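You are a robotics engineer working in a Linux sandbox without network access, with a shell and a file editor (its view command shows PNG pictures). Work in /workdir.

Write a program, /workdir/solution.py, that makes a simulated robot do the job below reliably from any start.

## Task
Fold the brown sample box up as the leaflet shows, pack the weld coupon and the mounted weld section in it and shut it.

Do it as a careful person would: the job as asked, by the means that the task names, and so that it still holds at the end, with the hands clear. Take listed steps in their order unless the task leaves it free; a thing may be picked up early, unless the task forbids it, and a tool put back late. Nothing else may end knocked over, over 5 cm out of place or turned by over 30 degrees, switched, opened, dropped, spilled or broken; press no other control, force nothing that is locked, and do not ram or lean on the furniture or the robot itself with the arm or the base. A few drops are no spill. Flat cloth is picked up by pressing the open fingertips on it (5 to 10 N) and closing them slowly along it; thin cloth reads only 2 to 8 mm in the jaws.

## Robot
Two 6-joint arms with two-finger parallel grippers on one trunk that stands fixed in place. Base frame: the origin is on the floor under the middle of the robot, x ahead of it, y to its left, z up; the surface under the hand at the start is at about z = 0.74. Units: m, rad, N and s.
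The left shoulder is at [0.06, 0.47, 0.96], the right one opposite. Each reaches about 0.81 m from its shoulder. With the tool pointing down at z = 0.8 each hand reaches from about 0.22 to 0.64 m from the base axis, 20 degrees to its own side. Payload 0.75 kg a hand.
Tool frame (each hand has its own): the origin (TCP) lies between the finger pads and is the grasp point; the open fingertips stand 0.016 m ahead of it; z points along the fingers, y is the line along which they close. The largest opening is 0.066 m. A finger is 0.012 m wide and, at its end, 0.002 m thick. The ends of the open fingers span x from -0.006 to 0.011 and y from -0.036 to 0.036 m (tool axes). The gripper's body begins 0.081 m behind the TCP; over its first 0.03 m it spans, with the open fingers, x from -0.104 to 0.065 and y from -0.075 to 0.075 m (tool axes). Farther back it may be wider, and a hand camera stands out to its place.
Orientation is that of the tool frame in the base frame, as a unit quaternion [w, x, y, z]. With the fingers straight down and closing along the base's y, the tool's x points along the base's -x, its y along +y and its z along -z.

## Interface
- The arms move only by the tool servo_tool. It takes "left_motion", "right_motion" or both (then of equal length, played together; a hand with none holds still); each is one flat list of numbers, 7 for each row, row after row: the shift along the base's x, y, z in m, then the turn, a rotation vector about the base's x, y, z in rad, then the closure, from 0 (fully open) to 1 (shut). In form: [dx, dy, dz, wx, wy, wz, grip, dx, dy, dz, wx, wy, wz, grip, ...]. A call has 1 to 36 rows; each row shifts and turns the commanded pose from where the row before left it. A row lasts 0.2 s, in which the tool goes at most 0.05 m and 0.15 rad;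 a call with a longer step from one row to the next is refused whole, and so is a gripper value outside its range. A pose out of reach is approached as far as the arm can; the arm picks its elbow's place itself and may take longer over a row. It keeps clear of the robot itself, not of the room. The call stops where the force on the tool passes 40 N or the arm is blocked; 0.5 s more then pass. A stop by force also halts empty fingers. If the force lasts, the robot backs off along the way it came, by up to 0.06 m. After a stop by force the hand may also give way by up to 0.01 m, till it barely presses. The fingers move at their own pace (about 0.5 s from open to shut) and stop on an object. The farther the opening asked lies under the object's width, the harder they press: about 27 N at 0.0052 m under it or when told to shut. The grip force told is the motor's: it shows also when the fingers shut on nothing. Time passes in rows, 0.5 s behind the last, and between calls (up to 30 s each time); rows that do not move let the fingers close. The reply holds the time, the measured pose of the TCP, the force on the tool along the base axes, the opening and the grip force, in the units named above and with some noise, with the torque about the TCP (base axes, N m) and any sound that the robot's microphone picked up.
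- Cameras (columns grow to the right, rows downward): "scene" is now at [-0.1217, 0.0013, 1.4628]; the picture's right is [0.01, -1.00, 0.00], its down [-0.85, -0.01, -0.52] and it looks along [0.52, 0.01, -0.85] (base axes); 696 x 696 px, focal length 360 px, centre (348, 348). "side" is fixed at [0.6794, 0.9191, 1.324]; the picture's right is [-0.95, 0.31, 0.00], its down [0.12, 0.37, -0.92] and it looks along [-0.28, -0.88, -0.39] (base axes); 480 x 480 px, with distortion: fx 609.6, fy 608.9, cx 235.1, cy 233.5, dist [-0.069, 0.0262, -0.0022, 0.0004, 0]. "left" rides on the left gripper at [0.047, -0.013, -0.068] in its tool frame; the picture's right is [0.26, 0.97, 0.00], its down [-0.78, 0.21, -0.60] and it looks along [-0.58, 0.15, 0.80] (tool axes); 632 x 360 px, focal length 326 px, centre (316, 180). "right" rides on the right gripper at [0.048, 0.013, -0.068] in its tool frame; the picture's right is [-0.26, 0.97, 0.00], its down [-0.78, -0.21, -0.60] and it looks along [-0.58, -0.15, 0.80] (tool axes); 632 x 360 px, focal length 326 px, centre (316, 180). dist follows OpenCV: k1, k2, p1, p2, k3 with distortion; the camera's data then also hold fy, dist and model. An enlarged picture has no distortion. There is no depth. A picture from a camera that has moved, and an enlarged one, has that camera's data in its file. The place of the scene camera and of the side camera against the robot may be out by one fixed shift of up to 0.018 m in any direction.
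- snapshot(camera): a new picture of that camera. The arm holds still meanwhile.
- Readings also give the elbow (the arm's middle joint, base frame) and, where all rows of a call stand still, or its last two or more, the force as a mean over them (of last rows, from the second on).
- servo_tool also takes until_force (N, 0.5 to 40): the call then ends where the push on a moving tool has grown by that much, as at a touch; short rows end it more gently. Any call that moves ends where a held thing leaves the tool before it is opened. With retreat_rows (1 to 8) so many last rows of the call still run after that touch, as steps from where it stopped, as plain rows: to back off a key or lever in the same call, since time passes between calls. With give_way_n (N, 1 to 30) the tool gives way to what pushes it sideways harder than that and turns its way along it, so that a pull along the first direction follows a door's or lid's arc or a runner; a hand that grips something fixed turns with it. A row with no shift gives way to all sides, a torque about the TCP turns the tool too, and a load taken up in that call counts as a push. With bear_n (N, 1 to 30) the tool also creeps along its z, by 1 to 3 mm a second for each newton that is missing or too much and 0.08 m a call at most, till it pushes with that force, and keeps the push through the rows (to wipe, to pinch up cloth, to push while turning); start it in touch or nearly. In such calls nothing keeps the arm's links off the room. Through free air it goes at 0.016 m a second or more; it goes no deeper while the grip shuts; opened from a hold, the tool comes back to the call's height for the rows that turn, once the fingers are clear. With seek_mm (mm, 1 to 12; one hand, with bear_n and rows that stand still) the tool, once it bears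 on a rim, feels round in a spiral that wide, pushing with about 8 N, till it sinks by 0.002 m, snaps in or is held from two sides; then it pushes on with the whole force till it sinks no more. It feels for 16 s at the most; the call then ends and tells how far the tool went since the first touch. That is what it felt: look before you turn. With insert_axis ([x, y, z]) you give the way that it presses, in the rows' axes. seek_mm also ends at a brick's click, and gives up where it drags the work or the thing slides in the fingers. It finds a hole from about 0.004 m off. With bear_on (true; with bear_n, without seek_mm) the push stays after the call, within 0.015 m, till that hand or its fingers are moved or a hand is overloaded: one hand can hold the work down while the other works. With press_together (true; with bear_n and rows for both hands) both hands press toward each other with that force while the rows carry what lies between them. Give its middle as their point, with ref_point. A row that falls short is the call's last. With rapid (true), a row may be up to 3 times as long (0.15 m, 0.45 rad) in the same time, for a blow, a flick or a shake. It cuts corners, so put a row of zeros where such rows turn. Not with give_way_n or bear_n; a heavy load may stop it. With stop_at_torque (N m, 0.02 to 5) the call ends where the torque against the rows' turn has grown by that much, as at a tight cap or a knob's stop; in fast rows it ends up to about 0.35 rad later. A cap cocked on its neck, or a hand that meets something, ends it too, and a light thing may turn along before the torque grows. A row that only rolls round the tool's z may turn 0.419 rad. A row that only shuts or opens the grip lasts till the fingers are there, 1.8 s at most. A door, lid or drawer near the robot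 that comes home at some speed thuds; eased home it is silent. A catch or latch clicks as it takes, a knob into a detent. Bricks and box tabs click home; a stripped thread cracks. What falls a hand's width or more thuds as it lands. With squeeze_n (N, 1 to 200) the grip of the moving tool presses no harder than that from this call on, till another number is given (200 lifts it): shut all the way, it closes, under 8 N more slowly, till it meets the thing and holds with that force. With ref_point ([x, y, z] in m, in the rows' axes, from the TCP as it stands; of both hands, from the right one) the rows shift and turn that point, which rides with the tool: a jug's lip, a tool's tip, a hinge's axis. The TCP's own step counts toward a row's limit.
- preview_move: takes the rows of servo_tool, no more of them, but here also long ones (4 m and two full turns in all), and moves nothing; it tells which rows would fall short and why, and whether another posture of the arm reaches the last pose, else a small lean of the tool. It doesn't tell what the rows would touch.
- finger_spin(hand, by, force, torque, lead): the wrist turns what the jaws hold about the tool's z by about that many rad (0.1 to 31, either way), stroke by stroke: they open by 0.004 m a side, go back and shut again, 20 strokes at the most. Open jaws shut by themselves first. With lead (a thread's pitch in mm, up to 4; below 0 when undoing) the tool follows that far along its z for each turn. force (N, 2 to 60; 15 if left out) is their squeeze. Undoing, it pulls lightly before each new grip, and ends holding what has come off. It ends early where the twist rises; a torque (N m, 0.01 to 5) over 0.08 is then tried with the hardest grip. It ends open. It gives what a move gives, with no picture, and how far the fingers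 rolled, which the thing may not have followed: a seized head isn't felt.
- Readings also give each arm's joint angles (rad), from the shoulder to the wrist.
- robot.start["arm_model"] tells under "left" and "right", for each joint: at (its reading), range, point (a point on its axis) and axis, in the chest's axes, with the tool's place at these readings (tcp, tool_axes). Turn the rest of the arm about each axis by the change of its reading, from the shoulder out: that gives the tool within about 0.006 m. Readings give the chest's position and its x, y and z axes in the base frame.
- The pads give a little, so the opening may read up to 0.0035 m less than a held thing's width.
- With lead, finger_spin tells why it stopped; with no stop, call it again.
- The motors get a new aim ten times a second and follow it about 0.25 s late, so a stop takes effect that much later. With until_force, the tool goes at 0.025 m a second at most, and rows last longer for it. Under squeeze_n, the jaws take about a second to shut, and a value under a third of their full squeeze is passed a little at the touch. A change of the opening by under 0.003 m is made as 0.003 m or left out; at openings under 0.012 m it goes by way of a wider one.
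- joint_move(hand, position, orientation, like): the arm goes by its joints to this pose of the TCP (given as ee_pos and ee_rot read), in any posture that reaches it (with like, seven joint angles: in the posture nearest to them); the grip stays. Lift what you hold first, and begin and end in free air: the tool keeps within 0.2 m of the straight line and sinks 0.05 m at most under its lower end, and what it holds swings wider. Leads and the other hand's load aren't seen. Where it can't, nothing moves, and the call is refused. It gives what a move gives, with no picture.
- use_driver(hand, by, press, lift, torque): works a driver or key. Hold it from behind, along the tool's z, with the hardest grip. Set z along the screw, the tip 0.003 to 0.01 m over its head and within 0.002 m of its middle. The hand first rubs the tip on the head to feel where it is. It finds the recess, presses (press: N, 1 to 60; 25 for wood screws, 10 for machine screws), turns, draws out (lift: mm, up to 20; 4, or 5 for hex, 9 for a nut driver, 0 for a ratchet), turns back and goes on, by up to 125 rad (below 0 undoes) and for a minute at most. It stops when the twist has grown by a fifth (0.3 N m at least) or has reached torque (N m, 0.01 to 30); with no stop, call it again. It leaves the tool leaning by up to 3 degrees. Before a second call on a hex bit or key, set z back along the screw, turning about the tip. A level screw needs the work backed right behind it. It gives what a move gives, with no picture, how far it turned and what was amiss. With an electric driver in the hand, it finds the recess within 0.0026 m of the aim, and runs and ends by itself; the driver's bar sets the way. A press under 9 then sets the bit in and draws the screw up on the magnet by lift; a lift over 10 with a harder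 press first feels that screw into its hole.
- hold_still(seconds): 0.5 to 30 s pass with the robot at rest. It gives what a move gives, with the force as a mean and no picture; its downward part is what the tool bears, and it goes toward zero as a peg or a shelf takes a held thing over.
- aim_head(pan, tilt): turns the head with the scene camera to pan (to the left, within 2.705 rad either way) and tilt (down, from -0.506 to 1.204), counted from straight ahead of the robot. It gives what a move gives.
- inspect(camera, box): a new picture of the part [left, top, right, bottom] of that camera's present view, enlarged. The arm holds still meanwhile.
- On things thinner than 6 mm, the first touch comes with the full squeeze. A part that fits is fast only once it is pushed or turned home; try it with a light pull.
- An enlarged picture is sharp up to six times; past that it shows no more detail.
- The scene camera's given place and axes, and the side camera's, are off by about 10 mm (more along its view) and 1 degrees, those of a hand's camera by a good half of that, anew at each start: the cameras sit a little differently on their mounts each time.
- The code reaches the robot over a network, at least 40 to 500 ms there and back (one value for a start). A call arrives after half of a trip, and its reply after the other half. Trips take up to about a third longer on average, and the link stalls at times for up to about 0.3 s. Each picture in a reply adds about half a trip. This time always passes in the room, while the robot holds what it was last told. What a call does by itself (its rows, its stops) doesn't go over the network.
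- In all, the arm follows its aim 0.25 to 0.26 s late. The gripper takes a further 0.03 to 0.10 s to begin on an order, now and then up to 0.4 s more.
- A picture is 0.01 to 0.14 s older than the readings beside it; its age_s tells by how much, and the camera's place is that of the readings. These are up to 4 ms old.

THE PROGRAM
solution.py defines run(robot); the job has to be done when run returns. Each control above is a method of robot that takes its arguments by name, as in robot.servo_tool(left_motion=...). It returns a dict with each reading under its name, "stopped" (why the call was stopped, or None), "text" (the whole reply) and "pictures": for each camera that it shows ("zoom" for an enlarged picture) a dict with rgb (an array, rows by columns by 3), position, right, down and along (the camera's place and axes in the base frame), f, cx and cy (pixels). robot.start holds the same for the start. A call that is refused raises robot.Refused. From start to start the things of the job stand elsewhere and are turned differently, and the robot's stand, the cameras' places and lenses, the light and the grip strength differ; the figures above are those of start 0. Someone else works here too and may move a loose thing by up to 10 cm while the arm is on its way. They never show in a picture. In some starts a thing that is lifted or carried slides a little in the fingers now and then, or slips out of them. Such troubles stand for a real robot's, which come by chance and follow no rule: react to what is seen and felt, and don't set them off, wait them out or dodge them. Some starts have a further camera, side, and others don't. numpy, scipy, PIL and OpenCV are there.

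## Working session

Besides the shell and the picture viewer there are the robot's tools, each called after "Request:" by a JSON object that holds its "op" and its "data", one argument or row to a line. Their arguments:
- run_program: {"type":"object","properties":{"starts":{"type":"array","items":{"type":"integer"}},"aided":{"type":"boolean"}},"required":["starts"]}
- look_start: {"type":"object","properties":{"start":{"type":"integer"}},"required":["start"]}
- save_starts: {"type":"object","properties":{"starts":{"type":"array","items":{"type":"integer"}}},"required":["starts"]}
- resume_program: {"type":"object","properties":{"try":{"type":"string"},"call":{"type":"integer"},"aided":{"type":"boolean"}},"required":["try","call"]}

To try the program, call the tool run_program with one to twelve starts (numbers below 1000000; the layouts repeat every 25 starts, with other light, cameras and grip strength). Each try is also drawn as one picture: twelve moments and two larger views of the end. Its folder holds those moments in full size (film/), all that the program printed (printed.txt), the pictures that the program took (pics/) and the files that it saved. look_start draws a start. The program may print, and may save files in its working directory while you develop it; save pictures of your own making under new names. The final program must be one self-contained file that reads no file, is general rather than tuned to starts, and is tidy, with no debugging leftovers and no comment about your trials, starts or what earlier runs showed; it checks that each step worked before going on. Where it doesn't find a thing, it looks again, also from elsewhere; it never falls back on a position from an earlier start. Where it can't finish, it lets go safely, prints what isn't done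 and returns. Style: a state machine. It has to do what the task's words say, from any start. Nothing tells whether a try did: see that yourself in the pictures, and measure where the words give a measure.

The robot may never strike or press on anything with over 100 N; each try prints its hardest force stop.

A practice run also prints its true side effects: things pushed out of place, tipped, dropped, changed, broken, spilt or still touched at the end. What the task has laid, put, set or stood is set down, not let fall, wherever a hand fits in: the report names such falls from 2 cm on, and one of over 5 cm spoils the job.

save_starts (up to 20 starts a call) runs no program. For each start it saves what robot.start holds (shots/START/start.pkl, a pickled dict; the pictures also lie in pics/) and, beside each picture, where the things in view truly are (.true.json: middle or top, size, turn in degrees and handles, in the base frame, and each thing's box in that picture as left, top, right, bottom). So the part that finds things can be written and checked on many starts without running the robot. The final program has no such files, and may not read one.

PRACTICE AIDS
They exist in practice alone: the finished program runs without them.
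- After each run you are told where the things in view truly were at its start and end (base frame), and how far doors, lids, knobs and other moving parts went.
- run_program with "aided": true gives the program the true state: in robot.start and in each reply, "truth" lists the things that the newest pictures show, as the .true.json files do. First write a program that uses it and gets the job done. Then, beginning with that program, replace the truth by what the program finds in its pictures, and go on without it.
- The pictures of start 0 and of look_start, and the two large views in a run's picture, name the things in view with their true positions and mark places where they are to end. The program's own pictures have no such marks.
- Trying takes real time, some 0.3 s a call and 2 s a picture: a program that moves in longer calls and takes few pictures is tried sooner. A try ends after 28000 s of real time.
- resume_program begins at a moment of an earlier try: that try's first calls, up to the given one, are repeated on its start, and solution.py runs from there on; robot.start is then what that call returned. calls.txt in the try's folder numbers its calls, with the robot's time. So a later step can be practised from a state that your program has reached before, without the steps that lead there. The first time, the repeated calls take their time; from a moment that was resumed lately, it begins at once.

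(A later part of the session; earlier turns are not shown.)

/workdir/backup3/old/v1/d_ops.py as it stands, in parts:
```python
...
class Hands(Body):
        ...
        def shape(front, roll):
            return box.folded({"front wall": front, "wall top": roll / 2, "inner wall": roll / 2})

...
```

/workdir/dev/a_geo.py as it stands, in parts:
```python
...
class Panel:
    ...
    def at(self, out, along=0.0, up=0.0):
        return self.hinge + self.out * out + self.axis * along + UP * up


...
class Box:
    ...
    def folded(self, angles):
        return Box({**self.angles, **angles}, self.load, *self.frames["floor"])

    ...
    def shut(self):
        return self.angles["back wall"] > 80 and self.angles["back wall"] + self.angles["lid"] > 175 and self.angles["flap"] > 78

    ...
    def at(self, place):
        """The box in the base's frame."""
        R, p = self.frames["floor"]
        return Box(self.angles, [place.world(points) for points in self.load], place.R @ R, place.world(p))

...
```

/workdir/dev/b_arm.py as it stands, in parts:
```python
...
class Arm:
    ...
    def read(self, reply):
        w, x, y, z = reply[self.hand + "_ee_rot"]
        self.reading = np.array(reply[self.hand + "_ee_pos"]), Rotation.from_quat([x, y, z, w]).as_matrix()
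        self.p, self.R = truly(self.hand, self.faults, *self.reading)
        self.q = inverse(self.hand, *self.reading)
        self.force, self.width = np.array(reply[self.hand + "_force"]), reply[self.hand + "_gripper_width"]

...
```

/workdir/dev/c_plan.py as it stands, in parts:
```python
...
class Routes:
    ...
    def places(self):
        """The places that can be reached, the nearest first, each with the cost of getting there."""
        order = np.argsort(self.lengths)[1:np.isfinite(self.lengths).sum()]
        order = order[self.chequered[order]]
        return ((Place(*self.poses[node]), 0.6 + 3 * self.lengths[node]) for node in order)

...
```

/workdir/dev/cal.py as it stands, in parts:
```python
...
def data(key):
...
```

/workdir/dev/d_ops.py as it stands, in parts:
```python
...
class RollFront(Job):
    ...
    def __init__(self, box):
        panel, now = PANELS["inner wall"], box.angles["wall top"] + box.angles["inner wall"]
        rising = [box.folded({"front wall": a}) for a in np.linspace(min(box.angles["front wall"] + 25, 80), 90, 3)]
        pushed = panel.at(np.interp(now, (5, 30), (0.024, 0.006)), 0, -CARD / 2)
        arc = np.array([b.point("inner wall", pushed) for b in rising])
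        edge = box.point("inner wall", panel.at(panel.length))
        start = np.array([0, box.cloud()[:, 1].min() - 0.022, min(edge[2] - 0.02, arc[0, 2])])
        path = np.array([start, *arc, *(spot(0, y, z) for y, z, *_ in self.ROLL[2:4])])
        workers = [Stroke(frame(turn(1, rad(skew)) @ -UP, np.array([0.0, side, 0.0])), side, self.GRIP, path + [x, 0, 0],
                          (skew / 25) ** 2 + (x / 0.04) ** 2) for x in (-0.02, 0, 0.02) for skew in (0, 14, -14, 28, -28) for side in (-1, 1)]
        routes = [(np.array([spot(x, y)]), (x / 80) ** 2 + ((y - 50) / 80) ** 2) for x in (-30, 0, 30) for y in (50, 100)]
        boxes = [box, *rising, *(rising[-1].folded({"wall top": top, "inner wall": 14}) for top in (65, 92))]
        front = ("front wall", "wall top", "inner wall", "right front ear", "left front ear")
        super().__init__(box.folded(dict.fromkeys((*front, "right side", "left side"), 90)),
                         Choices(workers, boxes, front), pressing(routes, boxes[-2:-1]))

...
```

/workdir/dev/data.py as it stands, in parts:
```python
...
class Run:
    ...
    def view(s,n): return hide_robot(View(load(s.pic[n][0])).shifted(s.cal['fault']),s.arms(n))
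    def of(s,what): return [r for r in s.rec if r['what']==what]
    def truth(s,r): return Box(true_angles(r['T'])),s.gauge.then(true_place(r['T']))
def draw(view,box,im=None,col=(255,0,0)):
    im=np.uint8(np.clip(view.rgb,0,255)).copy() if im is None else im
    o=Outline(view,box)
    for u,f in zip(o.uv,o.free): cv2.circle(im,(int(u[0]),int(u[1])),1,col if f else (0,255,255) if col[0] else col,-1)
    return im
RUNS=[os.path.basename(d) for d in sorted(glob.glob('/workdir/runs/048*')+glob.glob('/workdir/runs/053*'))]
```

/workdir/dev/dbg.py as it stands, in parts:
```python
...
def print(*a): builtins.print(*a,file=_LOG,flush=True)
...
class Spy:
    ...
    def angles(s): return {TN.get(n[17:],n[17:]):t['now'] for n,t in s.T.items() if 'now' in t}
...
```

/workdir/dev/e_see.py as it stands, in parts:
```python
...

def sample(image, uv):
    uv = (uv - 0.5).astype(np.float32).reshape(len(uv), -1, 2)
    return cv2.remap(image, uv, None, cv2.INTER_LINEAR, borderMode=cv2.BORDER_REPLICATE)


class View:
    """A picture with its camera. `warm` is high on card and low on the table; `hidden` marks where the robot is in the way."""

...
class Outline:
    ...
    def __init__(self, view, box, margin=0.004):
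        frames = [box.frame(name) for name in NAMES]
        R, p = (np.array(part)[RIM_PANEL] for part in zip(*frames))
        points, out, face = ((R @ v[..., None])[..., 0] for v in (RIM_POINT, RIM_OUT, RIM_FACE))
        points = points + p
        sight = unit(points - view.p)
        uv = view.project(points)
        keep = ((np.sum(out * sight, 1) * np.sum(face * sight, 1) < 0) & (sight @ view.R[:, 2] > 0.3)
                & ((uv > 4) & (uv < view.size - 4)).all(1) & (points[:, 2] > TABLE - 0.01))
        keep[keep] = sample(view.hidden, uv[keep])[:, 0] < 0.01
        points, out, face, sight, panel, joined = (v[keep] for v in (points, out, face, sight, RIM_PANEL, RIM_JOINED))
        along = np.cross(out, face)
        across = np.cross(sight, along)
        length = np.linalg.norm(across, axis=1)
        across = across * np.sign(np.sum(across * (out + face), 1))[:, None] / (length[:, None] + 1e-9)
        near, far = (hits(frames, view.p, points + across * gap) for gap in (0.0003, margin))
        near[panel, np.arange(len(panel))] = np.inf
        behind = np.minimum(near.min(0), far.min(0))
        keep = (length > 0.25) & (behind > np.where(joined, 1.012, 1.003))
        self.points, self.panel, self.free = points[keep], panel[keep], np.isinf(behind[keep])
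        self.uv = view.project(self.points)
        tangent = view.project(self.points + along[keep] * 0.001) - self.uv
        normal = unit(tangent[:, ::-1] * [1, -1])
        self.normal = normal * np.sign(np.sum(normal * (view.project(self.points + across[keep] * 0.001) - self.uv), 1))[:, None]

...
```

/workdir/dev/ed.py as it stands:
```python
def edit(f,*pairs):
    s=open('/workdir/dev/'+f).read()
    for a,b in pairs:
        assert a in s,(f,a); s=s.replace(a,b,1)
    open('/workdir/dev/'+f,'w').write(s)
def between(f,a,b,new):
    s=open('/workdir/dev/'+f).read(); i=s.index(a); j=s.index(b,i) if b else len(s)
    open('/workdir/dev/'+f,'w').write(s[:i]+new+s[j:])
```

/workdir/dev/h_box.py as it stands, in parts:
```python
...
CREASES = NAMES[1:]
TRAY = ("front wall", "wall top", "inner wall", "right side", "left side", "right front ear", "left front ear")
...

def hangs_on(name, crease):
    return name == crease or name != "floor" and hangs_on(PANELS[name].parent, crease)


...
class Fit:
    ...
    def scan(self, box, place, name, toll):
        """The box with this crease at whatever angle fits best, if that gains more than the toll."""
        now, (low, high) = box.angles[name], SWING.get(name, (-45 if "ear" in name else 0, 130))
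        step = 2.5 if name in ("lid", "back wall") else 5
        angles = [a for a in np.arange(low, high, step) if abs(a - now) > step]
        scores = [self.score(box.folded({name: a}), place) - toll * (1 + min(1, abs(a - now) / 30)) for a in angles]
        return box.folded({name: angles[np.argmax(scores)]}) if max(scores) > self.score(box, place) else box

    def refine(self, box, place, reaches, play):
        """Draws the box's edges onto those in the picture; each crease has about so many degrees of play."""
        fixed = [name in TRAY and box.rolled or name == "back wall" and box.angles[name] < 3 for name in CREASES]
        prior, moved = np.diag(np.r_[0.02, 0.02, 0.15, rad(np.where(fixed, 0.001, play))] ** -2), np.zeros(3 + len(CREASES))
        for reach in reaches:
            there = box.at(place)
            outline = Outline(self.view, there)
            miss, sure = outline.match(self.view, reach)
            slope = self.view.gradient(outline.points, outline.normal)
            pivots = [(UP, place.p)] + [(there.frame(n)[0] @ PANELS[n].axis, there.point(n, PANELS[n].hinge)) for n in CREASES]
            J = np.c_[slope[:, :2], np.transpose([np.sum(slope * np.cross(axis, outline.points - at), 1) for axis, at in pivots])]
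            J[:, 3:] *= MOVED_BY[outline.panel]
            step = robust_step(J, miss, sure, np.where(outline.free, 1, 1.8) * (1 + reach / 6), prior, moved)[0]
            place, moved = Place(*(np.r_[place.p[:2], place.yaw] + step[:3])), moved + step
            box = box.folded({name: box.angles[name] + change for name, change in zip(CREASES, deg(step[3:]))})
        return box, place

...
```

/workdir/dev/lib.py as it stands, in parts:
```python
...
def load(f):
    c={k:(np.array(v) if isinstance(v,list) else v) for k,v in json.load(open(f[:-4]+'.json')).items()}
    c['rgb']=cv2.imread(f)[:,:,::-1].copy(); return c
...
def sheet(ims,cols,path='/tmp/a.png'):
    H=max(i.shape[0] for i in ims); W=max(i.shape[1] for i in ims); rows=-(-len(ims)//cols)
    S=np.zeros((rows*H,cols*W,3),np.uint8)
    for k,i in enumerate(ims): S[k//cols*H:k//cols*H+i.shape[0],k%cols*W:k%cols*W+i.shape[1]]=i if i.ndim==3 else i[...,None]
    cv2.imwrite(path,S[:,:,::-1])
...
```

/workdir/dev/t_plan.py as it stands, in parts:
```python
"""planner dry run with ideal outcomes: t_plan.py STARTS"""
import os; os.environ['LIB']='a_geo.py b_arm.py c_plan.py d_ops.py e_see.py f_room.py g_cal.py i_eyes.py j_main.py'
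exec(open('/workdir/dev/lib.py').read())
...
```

```bash
cd /workdir/dev; python3 - <<'E'
from ed import *
edit('a_geo.py',(''' > 175 and self.angles["flap"] > 78''',''' > 175'''))
edit('e_see.py',('''def sample(image, uv):
    uv = (uv - 0.5).astype(np.float32).reshape(len(uv), -1, 2)
    return cv2.remap(image, uv, None, cv2.INTER_LINEAR, borderMode=cv2.BORDER_REPLICATE)
''','''def sample(image, uv):
    """The image at a list or a grid of pixel places."""
    if not len(uv):
        return np.zeros(uv.shape[:-1] + image.shape[2:])
    values = cv2.remap(image, np.float32(uv - 0.5).reshape(len(uv), -1, 2), None, cv2.INTER_LINEAR, borderMode=cv2.BORDER_REPLICATE)
    return values.reshape(uv.shape[:-1] + image.shape[2:])
'''),('sample(view.hidden, uv[keep])[:, 0] < 0.01','sample(view.hidden, uv[keep]) < 0.01'))
edit('h_box.py',
('''

def hangs_on(''','''

def held(box, name):
    """Whether the box's shape leaves this crease no play that could be seen."""
    return box.rolled and name in TRAY or box.shut and name not in ("back wall", "lid")


def hangs_on('''),
('''        now, (low, high) = box''','''        if held(box, name):
            return box
        now, (low, high) = box'''),
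('''if abs(a - now) > step]''','''if abs(a - now) > step and not 0 < abs(a) < 9]'''),
('''[name in TRAY and box.rolled or name == "back wall" and box.angles[name] < 3 for name in CREASES]''','''[held(box, name) or abs(box.angles[name]) < 0.1 for name in CREASES]'''),
)
edit('d_ops.py',('''box.folded(dict.fromkeys((*front, "right side", "left side"), 90))''','''box.folded(dict.fromkeys((*front, "right side", "left side"), 90))'''))
E
grep -n "sample(" [a-j]_*.py | grep -v "def sample"; (python3 t_box.py 053_start22 053_start15 > /tmp/o1 2>&1 &  python3 t_box.py 053_start17 053_start5 > /tmp/o2 2>&1; wait); cat /tmp/o1 /tmp/o2 | cut -c5-
```

```text
e_see.py:95:        keep[keep] = sample(view.hidden, uv[keep]) < 0.01
e_see.py:115:        warm, light, hidden = (sample(image, uv) for image in (view.warm, view.light, view.hidden))
f_room.py:36:        self.rgb, self.warm, self.light = (sample(image, uv) for image in (view.rgb, view.warm, view.light))
f_room.py:37:        self.known = (sample(view.hidden, uv) < 0.01) & ((uv > 1) & (uv < view.size - 1)).all(-1)
h_box.py:36:        card, best = sample(self.card, view.project(np.dstack([plane.xy, np.full(plane.known.shape, TABLE)]))) * plane.known, (-np.inf, None)
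start22 0 65 d=(0.1,0.1,0.0) ag=0.98 Rs=8/0
start22 2 110 d=(0.5,0.0,-0.2) ag=0.98 Rs=14/0
start22 3 120 d=(0.5,-0.0,-0.1) ag=0.98 Rs=13/0
start22 4 139 d=(0.4,0.0,-0.2) ag=0.98 Rs=12/0
start22 5 158 d=(0.4,0.0,-0.1) ag=0.98 Rs=11/0
start22 7 212 d=(2.1,0.6,-0.2) ag=0.97 Ls=0/85 Lfe=9/-9 Lbe=12/-9
start22 8 222 d=(0.7,0.7,-0.2) ag=0.96 Ls=0/85 Lfe=10/-9 Lbe=12/-9
start22 9 233 d=(-1.5,0.9,0.0) ag=0.94 Ls=0/84 Lfe=11/-9 Lbe=12/-9
start22 10 245 d=(-0.5,0.9,-0.1) ag=0.95 Ls=11/82 Lfe=11/-9 Lbe=12/-9
start22 11 282 d=(-0.2,0.8,-0.3) ag=0.97 Ls=10/82 Lfe=10/-9 Lbe=11/-9
start22 12 300 d=(-0.2,0.9,-0.1) ag=0.97 Ls=10/82 Lfe=11/-9 Lbe=11/-9
start22 13 310 d=(0.5,0.2,-0.1) ag=0.97 Ls=1/82 Lfe=8/-9 Lbe=12/-9
start22 16 395 d=(0.5,-0.2,-0.4) ag=0.95 wt=0/77 iw=0/102
start22 17 406 d=(0.1,0.1,-0.6) ag=0.93 wt=0/78 iw=0/101 Rfe=97/90
start22 18 427 d=(0.3,0.1,-0.4) ag=0.92 wt=0/77 iw=0/102 Rfe=98/90 Lfe=84/90
start22 19 439 d=(0.7,-0.9,0.1) ag=0.89 fw=70/90 wt=0/78 iw=0/101 Rfe=98/90 Lfe=83/90
start22 20 450 d=(-0.3,-2.2,-0.0) ag=0.99 wt=4/78
start22 23 515 d=(0.3,-2.6,-0.1) ag=0.99 lid=15/18
start22 24 529 d=(0.3,-2.7,-0.2) ag=0.98 lid=15/18
start22 25 543 d=(0.1,-2.5,-0.2) ag=0.98 lid=15/18
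start22 26 577 d=(0.3,-2.2,-0.2) ag=0.99 lid=14/18
start22 30 656 d=(-1.0,-2.1,-0.3) ag=0.99 bw=21/24
start22 34 747 d=(-0.3,0.5,-0.2) ag=0.98 fl=75/85
start22 35 752 d=(-0.5,2.1,-0.1) ag=0.90 bw=91/88 fl=75/85
start22 36 looks 2.1s each
start15 2 112 d=(0.1,-0.1,0.2) ag=0.95 Lfe=9/0
start15 3 148 d=(0.1,-0.3,0.2) ag=0.99 Lfe=7/0
start15 10 314 d=(0.0,-1.2,0.2) ag=0.94 wt=16/78 iw=8/100
start15 11 335 d=(-0.1,-0.9,0.2) ag=0.95 wt=17/79 iw=7/100
start15 12 345 d=(0.3,-0.3,0.5) ag=0.99 wt=24/79 Rfe=82/90
start15 20 521 d=(1.7,-0.5,0.5) ag=1.00 lid=16/19
start15 22 554 d=(1.5,-0.5,0.4) ag=1.00 bw=18/23 lid=27/22
start15 23 565 d=(1.1,-0.3,0.3) ag=0.99 bw=18/22 lid=27/22
start15 24 582 d=(1.3,-0.3,0.2) ag=0.99 bw=18/22 lid=27/22
start15 25 595 d=(1.3,-0.3,0.2) ag=0.99 bw=18/22 lid=27/22
start15 26 615 d=(1.2,-0.3,0.2) ag=0.99 bw=18/22 lid=27/22
start15 28 669 d=(0.6,-0.2,0.3) ag=1.00 Rbe=83/89
start15 29 674 d=(0.5,-0.1,0.2) ag=0.98 Rbe=83/89
start15 30 looks 2.1s each
3+-0.8 y:-0.5+-1.0 yaw:0.1+-0.3 fw:0.7+-2.7 wt:-4.2+-25.4 iw:-5.8+-29.8 bw:0.1+-1.7 lid:-0.0+-2.0 fl:-0.8+-1.8 Rs:1.4+-3.6 Rfe:-1.9+-3.3 Rbe:-0.8+-2.0 Rw:0.1+-0.5 Ls:-9.5+-23.9 Lfe:0.8+-6.7 Lbe:0.9+-6.9 Lw:-1.2+-1.7 min ag 0.89
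start17 8 225 d=(1.1,-1.5,0.1) ag=0.99 Lfe=8/0 Lbe=7/1
start17 26 586 d=(-0.4,0.2,0.1) ag=0.99 fl=48/67
start17 28 617 d=(-0.7,0.2,0.3) ag=0.99 bw=9/12 lid=23/19
start17 29 639 d=(-0.7,0.1,0.2) ag=1.00 lid=24/21
start17 30 658 d=(-0.7,-0.0,0.0) ag=1.00 lid=24/21
start17 36 looks 2.0s each
start5 1 98 d=(-0.2,1.1,0.1) ag=0.96 lid=0/5 fl=20/1 Lw=11/0
start5 2 124 d=(-0.1,0.5,-0.2) ag=0.98 fl=10/1
start5 3 140 d=(0.2,0.5,-0.3) ag=0.98 fl=8/1
start5 4 178 d=(-0.4,0.4,-0.3) ag=0.99 fl=8/1
start5 8 257 d=(-0.2,0.4,-0.6) ag=0.98 fl=8/1
start5 9 276 d=(-0.2,0.3,-0.2) ag=0.98 fl=8/1
start5 10 313 d=(0.2,0.6,-0.3) ag=0.98 fl=8/1
start5 11 344 d=(-0.0,0.3,-0.2) ag=0.99 wt=24/77 iw=84/102 fl=8/1 Lfe=82/90
start5 12 362 d=(-0.1,0.3,-0.3) ag=0.99 wt=20/78 iw=82/101 fl=7/1 Lfe=83/90
start5 13 374 d=(0.0,-1.0,0.0) ag=0.98 wt=29/78 iw=80/101 Rfe=83/90
start5 14 393 d=(-0.4,-0.8,-0.1) ag=0.98 wt=31/78 iw=78/101 Rfe=81/90
start5 15 405 d=(-1.4,0.5,-0.3) ag=0.98 wt=26/78 iw=71/101 Rfe=82/90 Lbe=-0/88
start5 16 438 d=(-1.1,0.4,-0.1) ag=0.99 wt=25/78 iw=71/101 Rfe=82/90 Lbe=0/88
start5 17 473 d=(-1.3,0.4,-0.2) ag=0.99 wt=25/78 iw=71/101 Rfe=82/90 Lbe=0/88
start5 18 484 d=(-0.6,-0.3,-0.2) ag=0.99 wt=35/78 iw=70/101 Rfe=81/90 Lbe=0/88
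start5 19 518 d=(-0.2,-0.9,0.0) ag=1.00 wt=34/78 iw=70/101 Rfe=82/90 Lbe=0/88
start5 20 528 d=(-0.1,-0.7,0.0) ag=1.00 wt=29/78 Rfe=82/90
start5 21 553 d=(-0.0,-0.5,0.3) ag=1.00 wt=28/78 bw=18/21 lid=24/21 Rfe=82/90
start5 27 664 d=(0.4,-0.2,-0.1) ag=1.00 lid=89/95
start5 28 669 d=(0.2,-0.1,-0.2) ag=0.99 lid=89/95
start5 29 looks 2.4s each
1+-0.7 y:-0.1+-0.9 yaw:0.0+-0.2 fw:0.1+-1.2 wt:-4.4+-21.9 iw:-0.7+-11.1 bw:0.2+-1.1 lid:-0.5+-1.8 fl:1.0+-4.3 Rs:1.0+-2.0 Rfe:-1.5+-3.1 Rbe:0.2+-1.4 Rw:-0.1+-0.7 Ls:-1.2+-1.5 Lfe:-2.8+-3.2 Lbe:-6.8+-23.4 Lw:-0.8+-3.0 min ag 0.85
```

```bash
cd /workdir/dev; cat > t_v.py <<'E'
exec(open('/workdir/dev/data.py').read())
ims=[]
for a in sys.argv[1:]:
    name,k=a.split(':'); name=[r for r in RUNS if r.endswith('start'+name)][-1] if not name.startswith('0') else name
    R=Run(name); r=R.of('box')[int(k)]; v=R.view(r['n']); tb,tP=R.truth(r)
    ims.append(draw(v,tb.at(tP)))
sheet(ims,min(3,len(ims)) if len(ims)!=4 else 2)
E
python3 t_v.py 22:7 22:16 5:15 17:26 5:11 15:10
```

```text
(no output)
```

View /tmp/a.png

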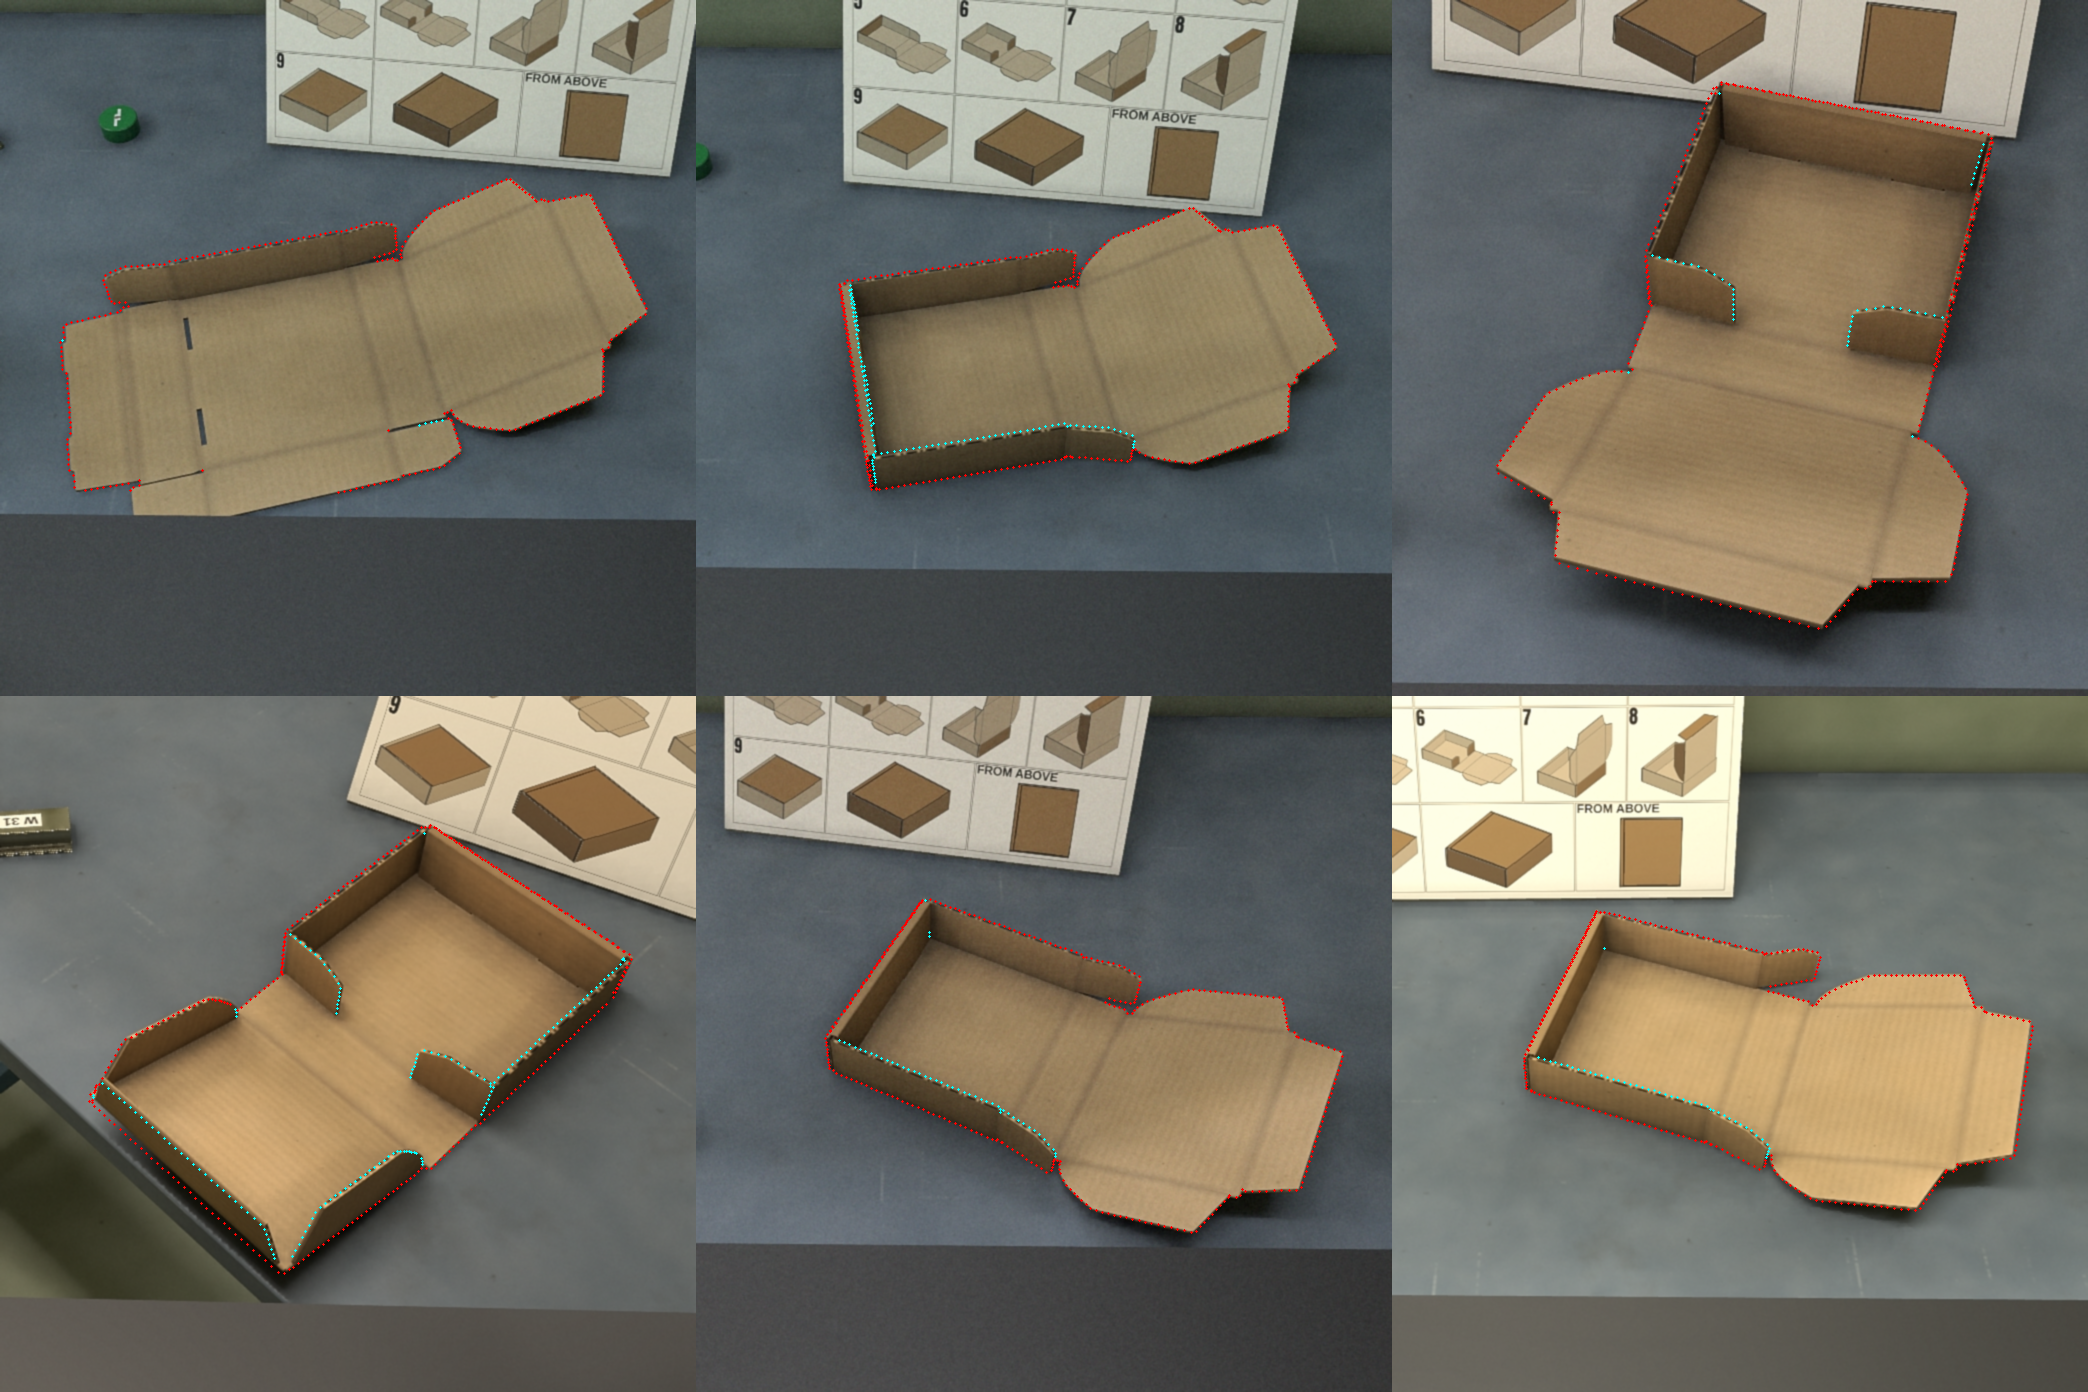

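```bash
cd /workdir/runs; for d in 048* 053* 049* 05[0-2]*; do echo == $d; grep -h -i "click\|heard\|do .*RollFront\|inner wall:" $d/out.txt | cut -c1-210; done 2>/dev/null | head -90
```

```text
== 048_start14
  do 405 t=759 cpu=35 RollFront inner wall 0.4 (437,26,159)  l dir0 tilt0 q[-30 43 72 0 65 -9] | r dir-120 tilt15 q[51 41 89 -5 35 -105] |
== 048_start15
== 048_start2
  do 382 t=668 cpu=27 RollFront inner wall 0.6 (452,-4,153)  l dir0 tilt0 q[-32 49 60 0 71 -5] | r dir-60 tilt30 q[36 48 79 39 42 70] |
inner wall: stopped in row 4 (left hand): the force on the tool passed its limit at 50 N (the readings are from after the stop); the commanded pose is now the measured one
  do 407 t=706 cpu=28 RollFront inner wall 0.7 (442,-42,153)  l dir180 tilt14 q[-42 47 63 4 57 -17] | r dir-60 tilt30 q[33 44 89 43 40 62] |
  do 433 t=749 cpu=29 RollFront inner wall 0.7 (445,-46,152)  l dir180 tilt14 q[-40 47 62 3 57 -13] | r dir-60 tilt30 q[33 44 90 43 39 62] |
  do 460 t=793 cpu=30 RollFront inner wall 0.7 (440,-51,152)  l dir180 tilt14 q[-41 47 62 4 57 -15] | r dir-60 tilt30 q[33 43 91 44 38 61] |
  do 488 t=840 cpu=30 RollFront inner wall 0.7 (436,-54,153)  l dir180 tilt14 q[-41 46 64 4 57 -17] | r dir-60 tilt30 q[33 43 92 44 39 59] |
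  do 513 t=882 cpu=31 RollFront inner wall 0.7 (435,-55,154)  l dir180 tilt14 q[-42 46 64 5 56 -18] | r dir-60 tilt30 q[32 42 92 44 39 58] |
== 048_start7
  do 321 t=627 cpu=24 RollFront inner wall 0.4 (437,42,163)  l dir0 tilt0 q[-29 39 80 0 61 -12] | r dir-90 tilt30 q[50 44 88 30 23 102] |
== 053_start15
  do 288 t=515 cpu=21 RollFront inner wall 0.8 (481,-48,162)  l dir180 tilt14 q[-36 43 73 5 51 -20] | r dir-90 tilt30 q[36 43 92 41 26 21] |
636 touch r[0 -57 48] e[0 1 3] F[-7 -2 5] wt=80.5 iw=98.5 box=(420,-5,16.0,0) heard: click, click
== 053_start17
  do 367 t=750 cpu=30 RollFront inner wall 0.2 (397,-67,350)  r dir0 tilt0 q[35 18 117 0 45 -135] | l dir-90 tilt30 q[-46 54 69 -35 45 -13] |
389 perform r[-4 -80 5] e[-4 -2 -1] F[-7 -9 -1] w9 fw=90.5 wt=79.6 iw=100.9 box=(401,-65,-9.0,0) heard: click, click
== 053_start22
  do 367 t=828 cpu=48 RollFront inner wall 0.2 (390,44,193)  l dir0 tilt0 q[-39 18 117 0 45 127] | r dir-90 tilt30 q[44 51 74 37 45 7] |
714 touch r[1 -56 52] e[1 2 4] F[-2 -3 6] wt=81.1 iw=98.0 heard: click, click
== 053_start5
  do 314 t=607 cpu=19 RollFront inner wall 0.6 (441,-38,156)  l dir180 tilt14 q[-36 43 74 4 50 -14] | r dir-60 tilt30 q[37 43 91 44 38 61] |
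633 touch r[1 -55 51] e[1 3 6] F[-1 -4 7] Rfe=90.7 iw=98.5 wt=80.6 Lfe=90.8 heard: click, click
== 049_start14
== 050_start2
== 051_start2
  do 3 t=668 cpu=1 RollFront inner wall 0.6 (452,-4,153)  l dir180 tilt14 q[-32 43 74 2 50 -6] | r dir-60 tilt30 q[40 46 84 40 38 70] |
== 052_start2
  do 3 t=668 cpu=1 RollFront inner wall 0.6 (452,-4,153)  l dir180 tilt14 q[-32 43 74 2 50 -6] | r dir-60 tilt30 q[40 46 84 40 38 70] |
inner wall: test
  do 25 t=701 cpu=1 RollFront inner wall 0.6 (452,-5,152)  l dir180 tilt14 q[-36 44 71 3 52 -10] | r dir-60 tilt30 q[40 46 84 41 38 71] |
inner wall: stopped in row 8 (left hand): the force on the tool passed its limit at 40 N (the readings are from after the stop); the commanded pose is now the measured one
```

```bash
cd /workdir/runs; python3 - <<'E'
import pickle,glob
for d in sorted(glob.glob('053*')+glob.glob('05[0-2]*')+glob.glob('048*')):
    out=[];n=0
    with open(d+'/log.pkl','rb') as f:
        while True:
            try: r=pickle.load(f)
            except EOFError: break
            if 'heard' in r.get('text',''): out.append((n,[l for l in r['text'].split('\n') if 'heard' in l]))
            n+=1
    print(d,out)
E
for d in 053_start17 053_start22 053_start5; do echo == $d; awk '/do .*RollFront/{f=1} f{print; n++} n>28{exit}' $d/out.txt | tail -19 | cut -c1-170; done
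```

```text
048_start14 []
048_start15 []
048_start2 []
048_start7 []
050_start2 []
051_start2 []
052_start2 []
053_start15 [(636, ['heard: click, click'])]
053_start17 [(389, ['heard: click, click'])]
053_start22 [(714, ['heard: click, click'])]
053_start5 [(633, ['heard: click, click'])]
== 053_start17
378 settle r[-1 -173 57] e[-1 1 0] F[0 0 2] w56  
379 perform r[-1 -79 82] e[-1 2 1] F[-2 -6 0] w56 lid=19.9 fw=90.5 wt=8.6 iw=6.6 box=(401,-64,-9.0,0) 
380 perform r[0 -68 72] e[0 10 6] F[-1 -6 7] w55 Lfe=90.9 wt=25.4 iw=13.0 Rfe=91.2 
381 perform r[-1 -65 63] e[-1 3 1] F[-1 -6 7] w55 Lfe=93.6 wt=46.3 Rfe=93.1 
382 perform r[-1 -60 54] e[-1 -3 -4] F[-2 -9 8] w55 Lfe=94.9 wt=71.6 Rfe=96.6 
383 perform r[0 -54 41] e[0 -3 -4] F[-2 -5 7] w56 Ls=89.9 Lfe=93.8 Rs=89.9 wt=93.8 iw=19.5 Rfe=93.8 
384 perform r[-2 -38 36] e[-2 -2 -4] F[-2 -7 6] w36 Lfe=90.3 wt=97.0 Rfe=90.6 
385 perform r[-2 -39 26] e[-2 -2 -2] F[0 -1 10] w33 wt=98.4 iw=34.6 
386 perform r[-6 -71 3] e[-6 0 -3] F[0 3 11] w31 | l[1 50 3] e[1 0 -1] F[-1 2 21] iw=57.6 
387 perform r[-4 -79 5] e[-4 -1 -1] F[2 4 -1] w8 Rs=88.4 wt=70.6 iw=109.5 Rfe=89.6 box=(402,-64,-8.0,0) 
388 perform r[-4 -76 5] e[-4 2 -1] F[4 9 0] w13 fw=89.5 wt=67.4 iw=108.1 
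389 perform r[-4 -80 5] e[-4 -2 -1] F[-7 -9 -1] w9 fw=90.5 wt=79.6 iw=100.9 box=(401,-65,-9.0,0) heard: click, click
390 perform r[-1 -77 7] e[-1 1 1] F[-3 -4 1] w59 fw=89.5 iw=99.5 box=(401,-65,-8.0,0) 
391 let_go l[0 50 22] e[-1 0 -1] F[7 -6 -4] | r[-1 -75 28] e[0 2 1] F[-1 1 -4] w59 box=(400,-64,-9.0,0) 
392 leave r[-2 -75 121] e[0 2 1] F[0 0 -3] w59 | l[0 51 117] e[0 1 -3] F[-1 1 -3]  
393 travel r[-65 -370 275] e[0 2 1] F[4 1 1] w59 | l[-217 457 273] e[-1 1 -1] F[3 -1 2]  
  look 395 Ls=89.7 lid=20.3 fw=89.5 Rs=88.8 wt=79.5 iw=99.5 box=(400,-64,-9.0,0)
  do 395 t=807 cpu=34 Carry move the box 0.7 (400,-67,351) ->(400,-67,181) r dir180 tilt1 q[42 62 41 1 78 -39] |
396 travel r[89 2 128] e[-3 2 -1] F[2 5 1] w39  
== 053_start22
378 perform l[-2 -176 56] e[-2 -2 0] F[-1 1 1] w56  
379 settle l[-1 -176 55] e[-1 -1 -1] F[0 0 1] w56  
380 perform l[0 -79 82] e[0 2 1] F[2 -6 1] w56 fw=88.6 wt=9.7 lid=19.4 iw=7.1 box=(398,46,-167.0,0) 
381 perform l[1 -69 74] e[1 9 8] F[1 -4 6] w55 fw=90.7 wt=19.4 Rfe=93.7 Lfe=93.2 iw=12.9 
382 perform l[2 -66 64] e[2 2 2] F[1 -8 8] w55 wt=39.7 Rfe=101.1 Lfe=98.8 
383 perform l[1 -61 55] e[1 -4 -3] F[5 -11 9] w55 wt=69.0 Rfe=102.7 
384 perform l[1 -57 51] e[1 -6 6] F[9 -21 27] w53 wt=70.5 iw=23.3 box=(398,45,-167.0,0) 
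385 perform l[3 -34 31] e[3 2 -9] F[2 -6 6] w36 Rs=90.5 Ls=90.4 wt=97.5 Rfe=93.1 Lfe=92.7 iw=26.8 box=(399,45,-167.0,0) 
386 perform l[3 -36 21] e[3 0 -7] F[-1 1 6] w32 iw=41.8 
387 perform l[5 -68 3] e[5 3 -3] F[-1 6 9] w30 | r[-3 52 2] e[-3 2 -1] F[0 1 22] Rfe=90.8 Lfe=90.8 iw=59.3 box=(399,46,-167.0,0) 
388 perform l[5 -77 4] e[5 1 -2] F[-1 6 0] w8 Ls=89.4 wt=70.3 Rfe=89.6 Lfe=89.6 iw=109.8 box=(399,46,-168.0,0) 
389 perform l[5 -76 4] e[5 2 -2] F[-2 11 -1] w14 fw=89.5 wt=68.5 iw=106.7 box=(398,48,-168.0,0) 
390 perform l[4 -81 3] e[4 -3 -3] F[6 -9 1] w9 fw=90.5 wt=76.0 iw=104.3 box=(398,49,-168.0,0) 
391 perform l[-2 -82 6] e[-2 -4 0] F[2 -4 2] w59 fw=89.6 wt=77.2 iw=101.8 box=(398,48,-168.0,0) 
392 let_go l[-4 -80 27] e[-1 2 0] F[-1 3 -3] w59 | r[-1 50 20] e[2 1 -2] F[-7 -4 -4] box=(397,48,-168.0,0) 
393 leave l[-2 -82 120] e[0 -1 0] F[0 1 -3] w59 | r[-2 50 118] e[1 1 -2] F[1 -1 -4]  
394 travel l[32 -396 274] e[-2 -1 0] F[-4 2 0] w59 | r[227 426 273] e[0 2 -1] F[-4 0 1]  
  look 396 Rs=90.1 Ls=89.1 fw=89.6 wt=77.4 Rfe=89.6 Lfe=89.6 iw=101.5 box=(397,48,-168.0,0)
  do 396 t=892 cpu=51 Carry move the box 0.0 (392,46,192) ->(392,-44,172) l dir0 tilt0 q[-60 37 89 0 54 18] |
== 053_start5
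325 perform l[-1 -175 58] e[-1 1 4] F[-1 1 2] w56  
326 settle l[-1 -175 54] e[-1 1 0] F[-1 0 2] w56  
327 perform l[3 -78 78] e[3 4 -2] F[9 -6 0] w55 iw=8.5 wt=10.0 lid=20.5 fw=90.6 Lfe=90.2 box=(439,-41,155.0,0) 
328 perform l[2 -67 69] e[2 11 3] F[5 -7 6] w55 Rfe=96.0 iw=11.3 wt=32.4 Lfe=95.0 
329 perform l[2 -60 60] e[2 8 -2] F[3 -7 4] w55 wt=59.9 
330 perform l[2 -58 54] e[2 -2 -4] F[6 -7 8] w55 wt=74.6 Ls=86.8 Lfe=96.9 
331 perform l[3 -51 41] e[3 0 -4] F[2 -2 5] w56 Rs=90.5 Rfe=93.2 iw=15.5 wt=97.3 Ls=90.5 Lfe=93.1 
332 perform l[6 -36 34] e[6 0 -6] F[7 -7 10] w36 iw=21.1 wt=98.4 
333 perform l[2 -38 25] e[2 -2 -3] F[1 1 1] w32 iw=38.9 stopped in row 4 (left hand): the held thing left the tool; the commanded pose is now the measured one
334 perform l[2 -36 25] e[2 0 -3] F[-2 -2 7] w32 | r[-1 51 5] e[-1 1 0] F[-3 -8 13] Rfe=91.9 Lfe=91.7 box=(438,-43,155.0,0) 
335 perform l[6 -65 4] e[6 6 -2] F[2 0 19] w30 | r[-1 52 4] e[-1 2 -1] F[-3 -8 11] Rfe=91.0 iw=56.1 Lfe=90.6 box=(437,-43,155.0,0) 
336 perform l[2 -74 4] e[2 4 -2] F[-8 5 0] w8 Rfe=89.6 iw=109.1 wt=71.0 Lfe=89.6 box=(439,-45,154.0,0) 
337 perform l[3 -72 3] e[3 6 -3] F[-9 6 0] w13 iw=107.5 box=(438,-44,154.0,0) 
338 perform l[4 -74 4] e[4 4 -2] F[6 -2 3] w10 Rs=88.8 iw=109.8 wt=68.6 Ls=88.4 box=(437,-44,154.0,0) 
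339 perform l[-3 -85 7] e[-3 -7 1] F[-3 -1 3] w59 iw=102.6 wt=76.3 fw=89.6 box=(437,-45,154.0,0) 
340 let_go l[-1 -85 21] e[2 0 -6] F[-3 1 -3] w59 | r[0 54 21] e[0 1 -3] F[-2 -5 -3]  
341 leave l[-2 -85 115] e[1 0 -5] F[0 -1 -3] w59 | r[1 56 116] e[1 2 -4] F[0 0 -4]  
342 travel l[346 -348 269] e[0 0 -5] F[-4 0 2] w59 | r[2 422 270] e[-1 2 -4] F[-2 -3 0]  
343 home l[348 -349 272] e[1 -1 -2] F[-1 0 2] w59 | r[2 423 270] e[0 2 -4] F[0 0 1]  
```

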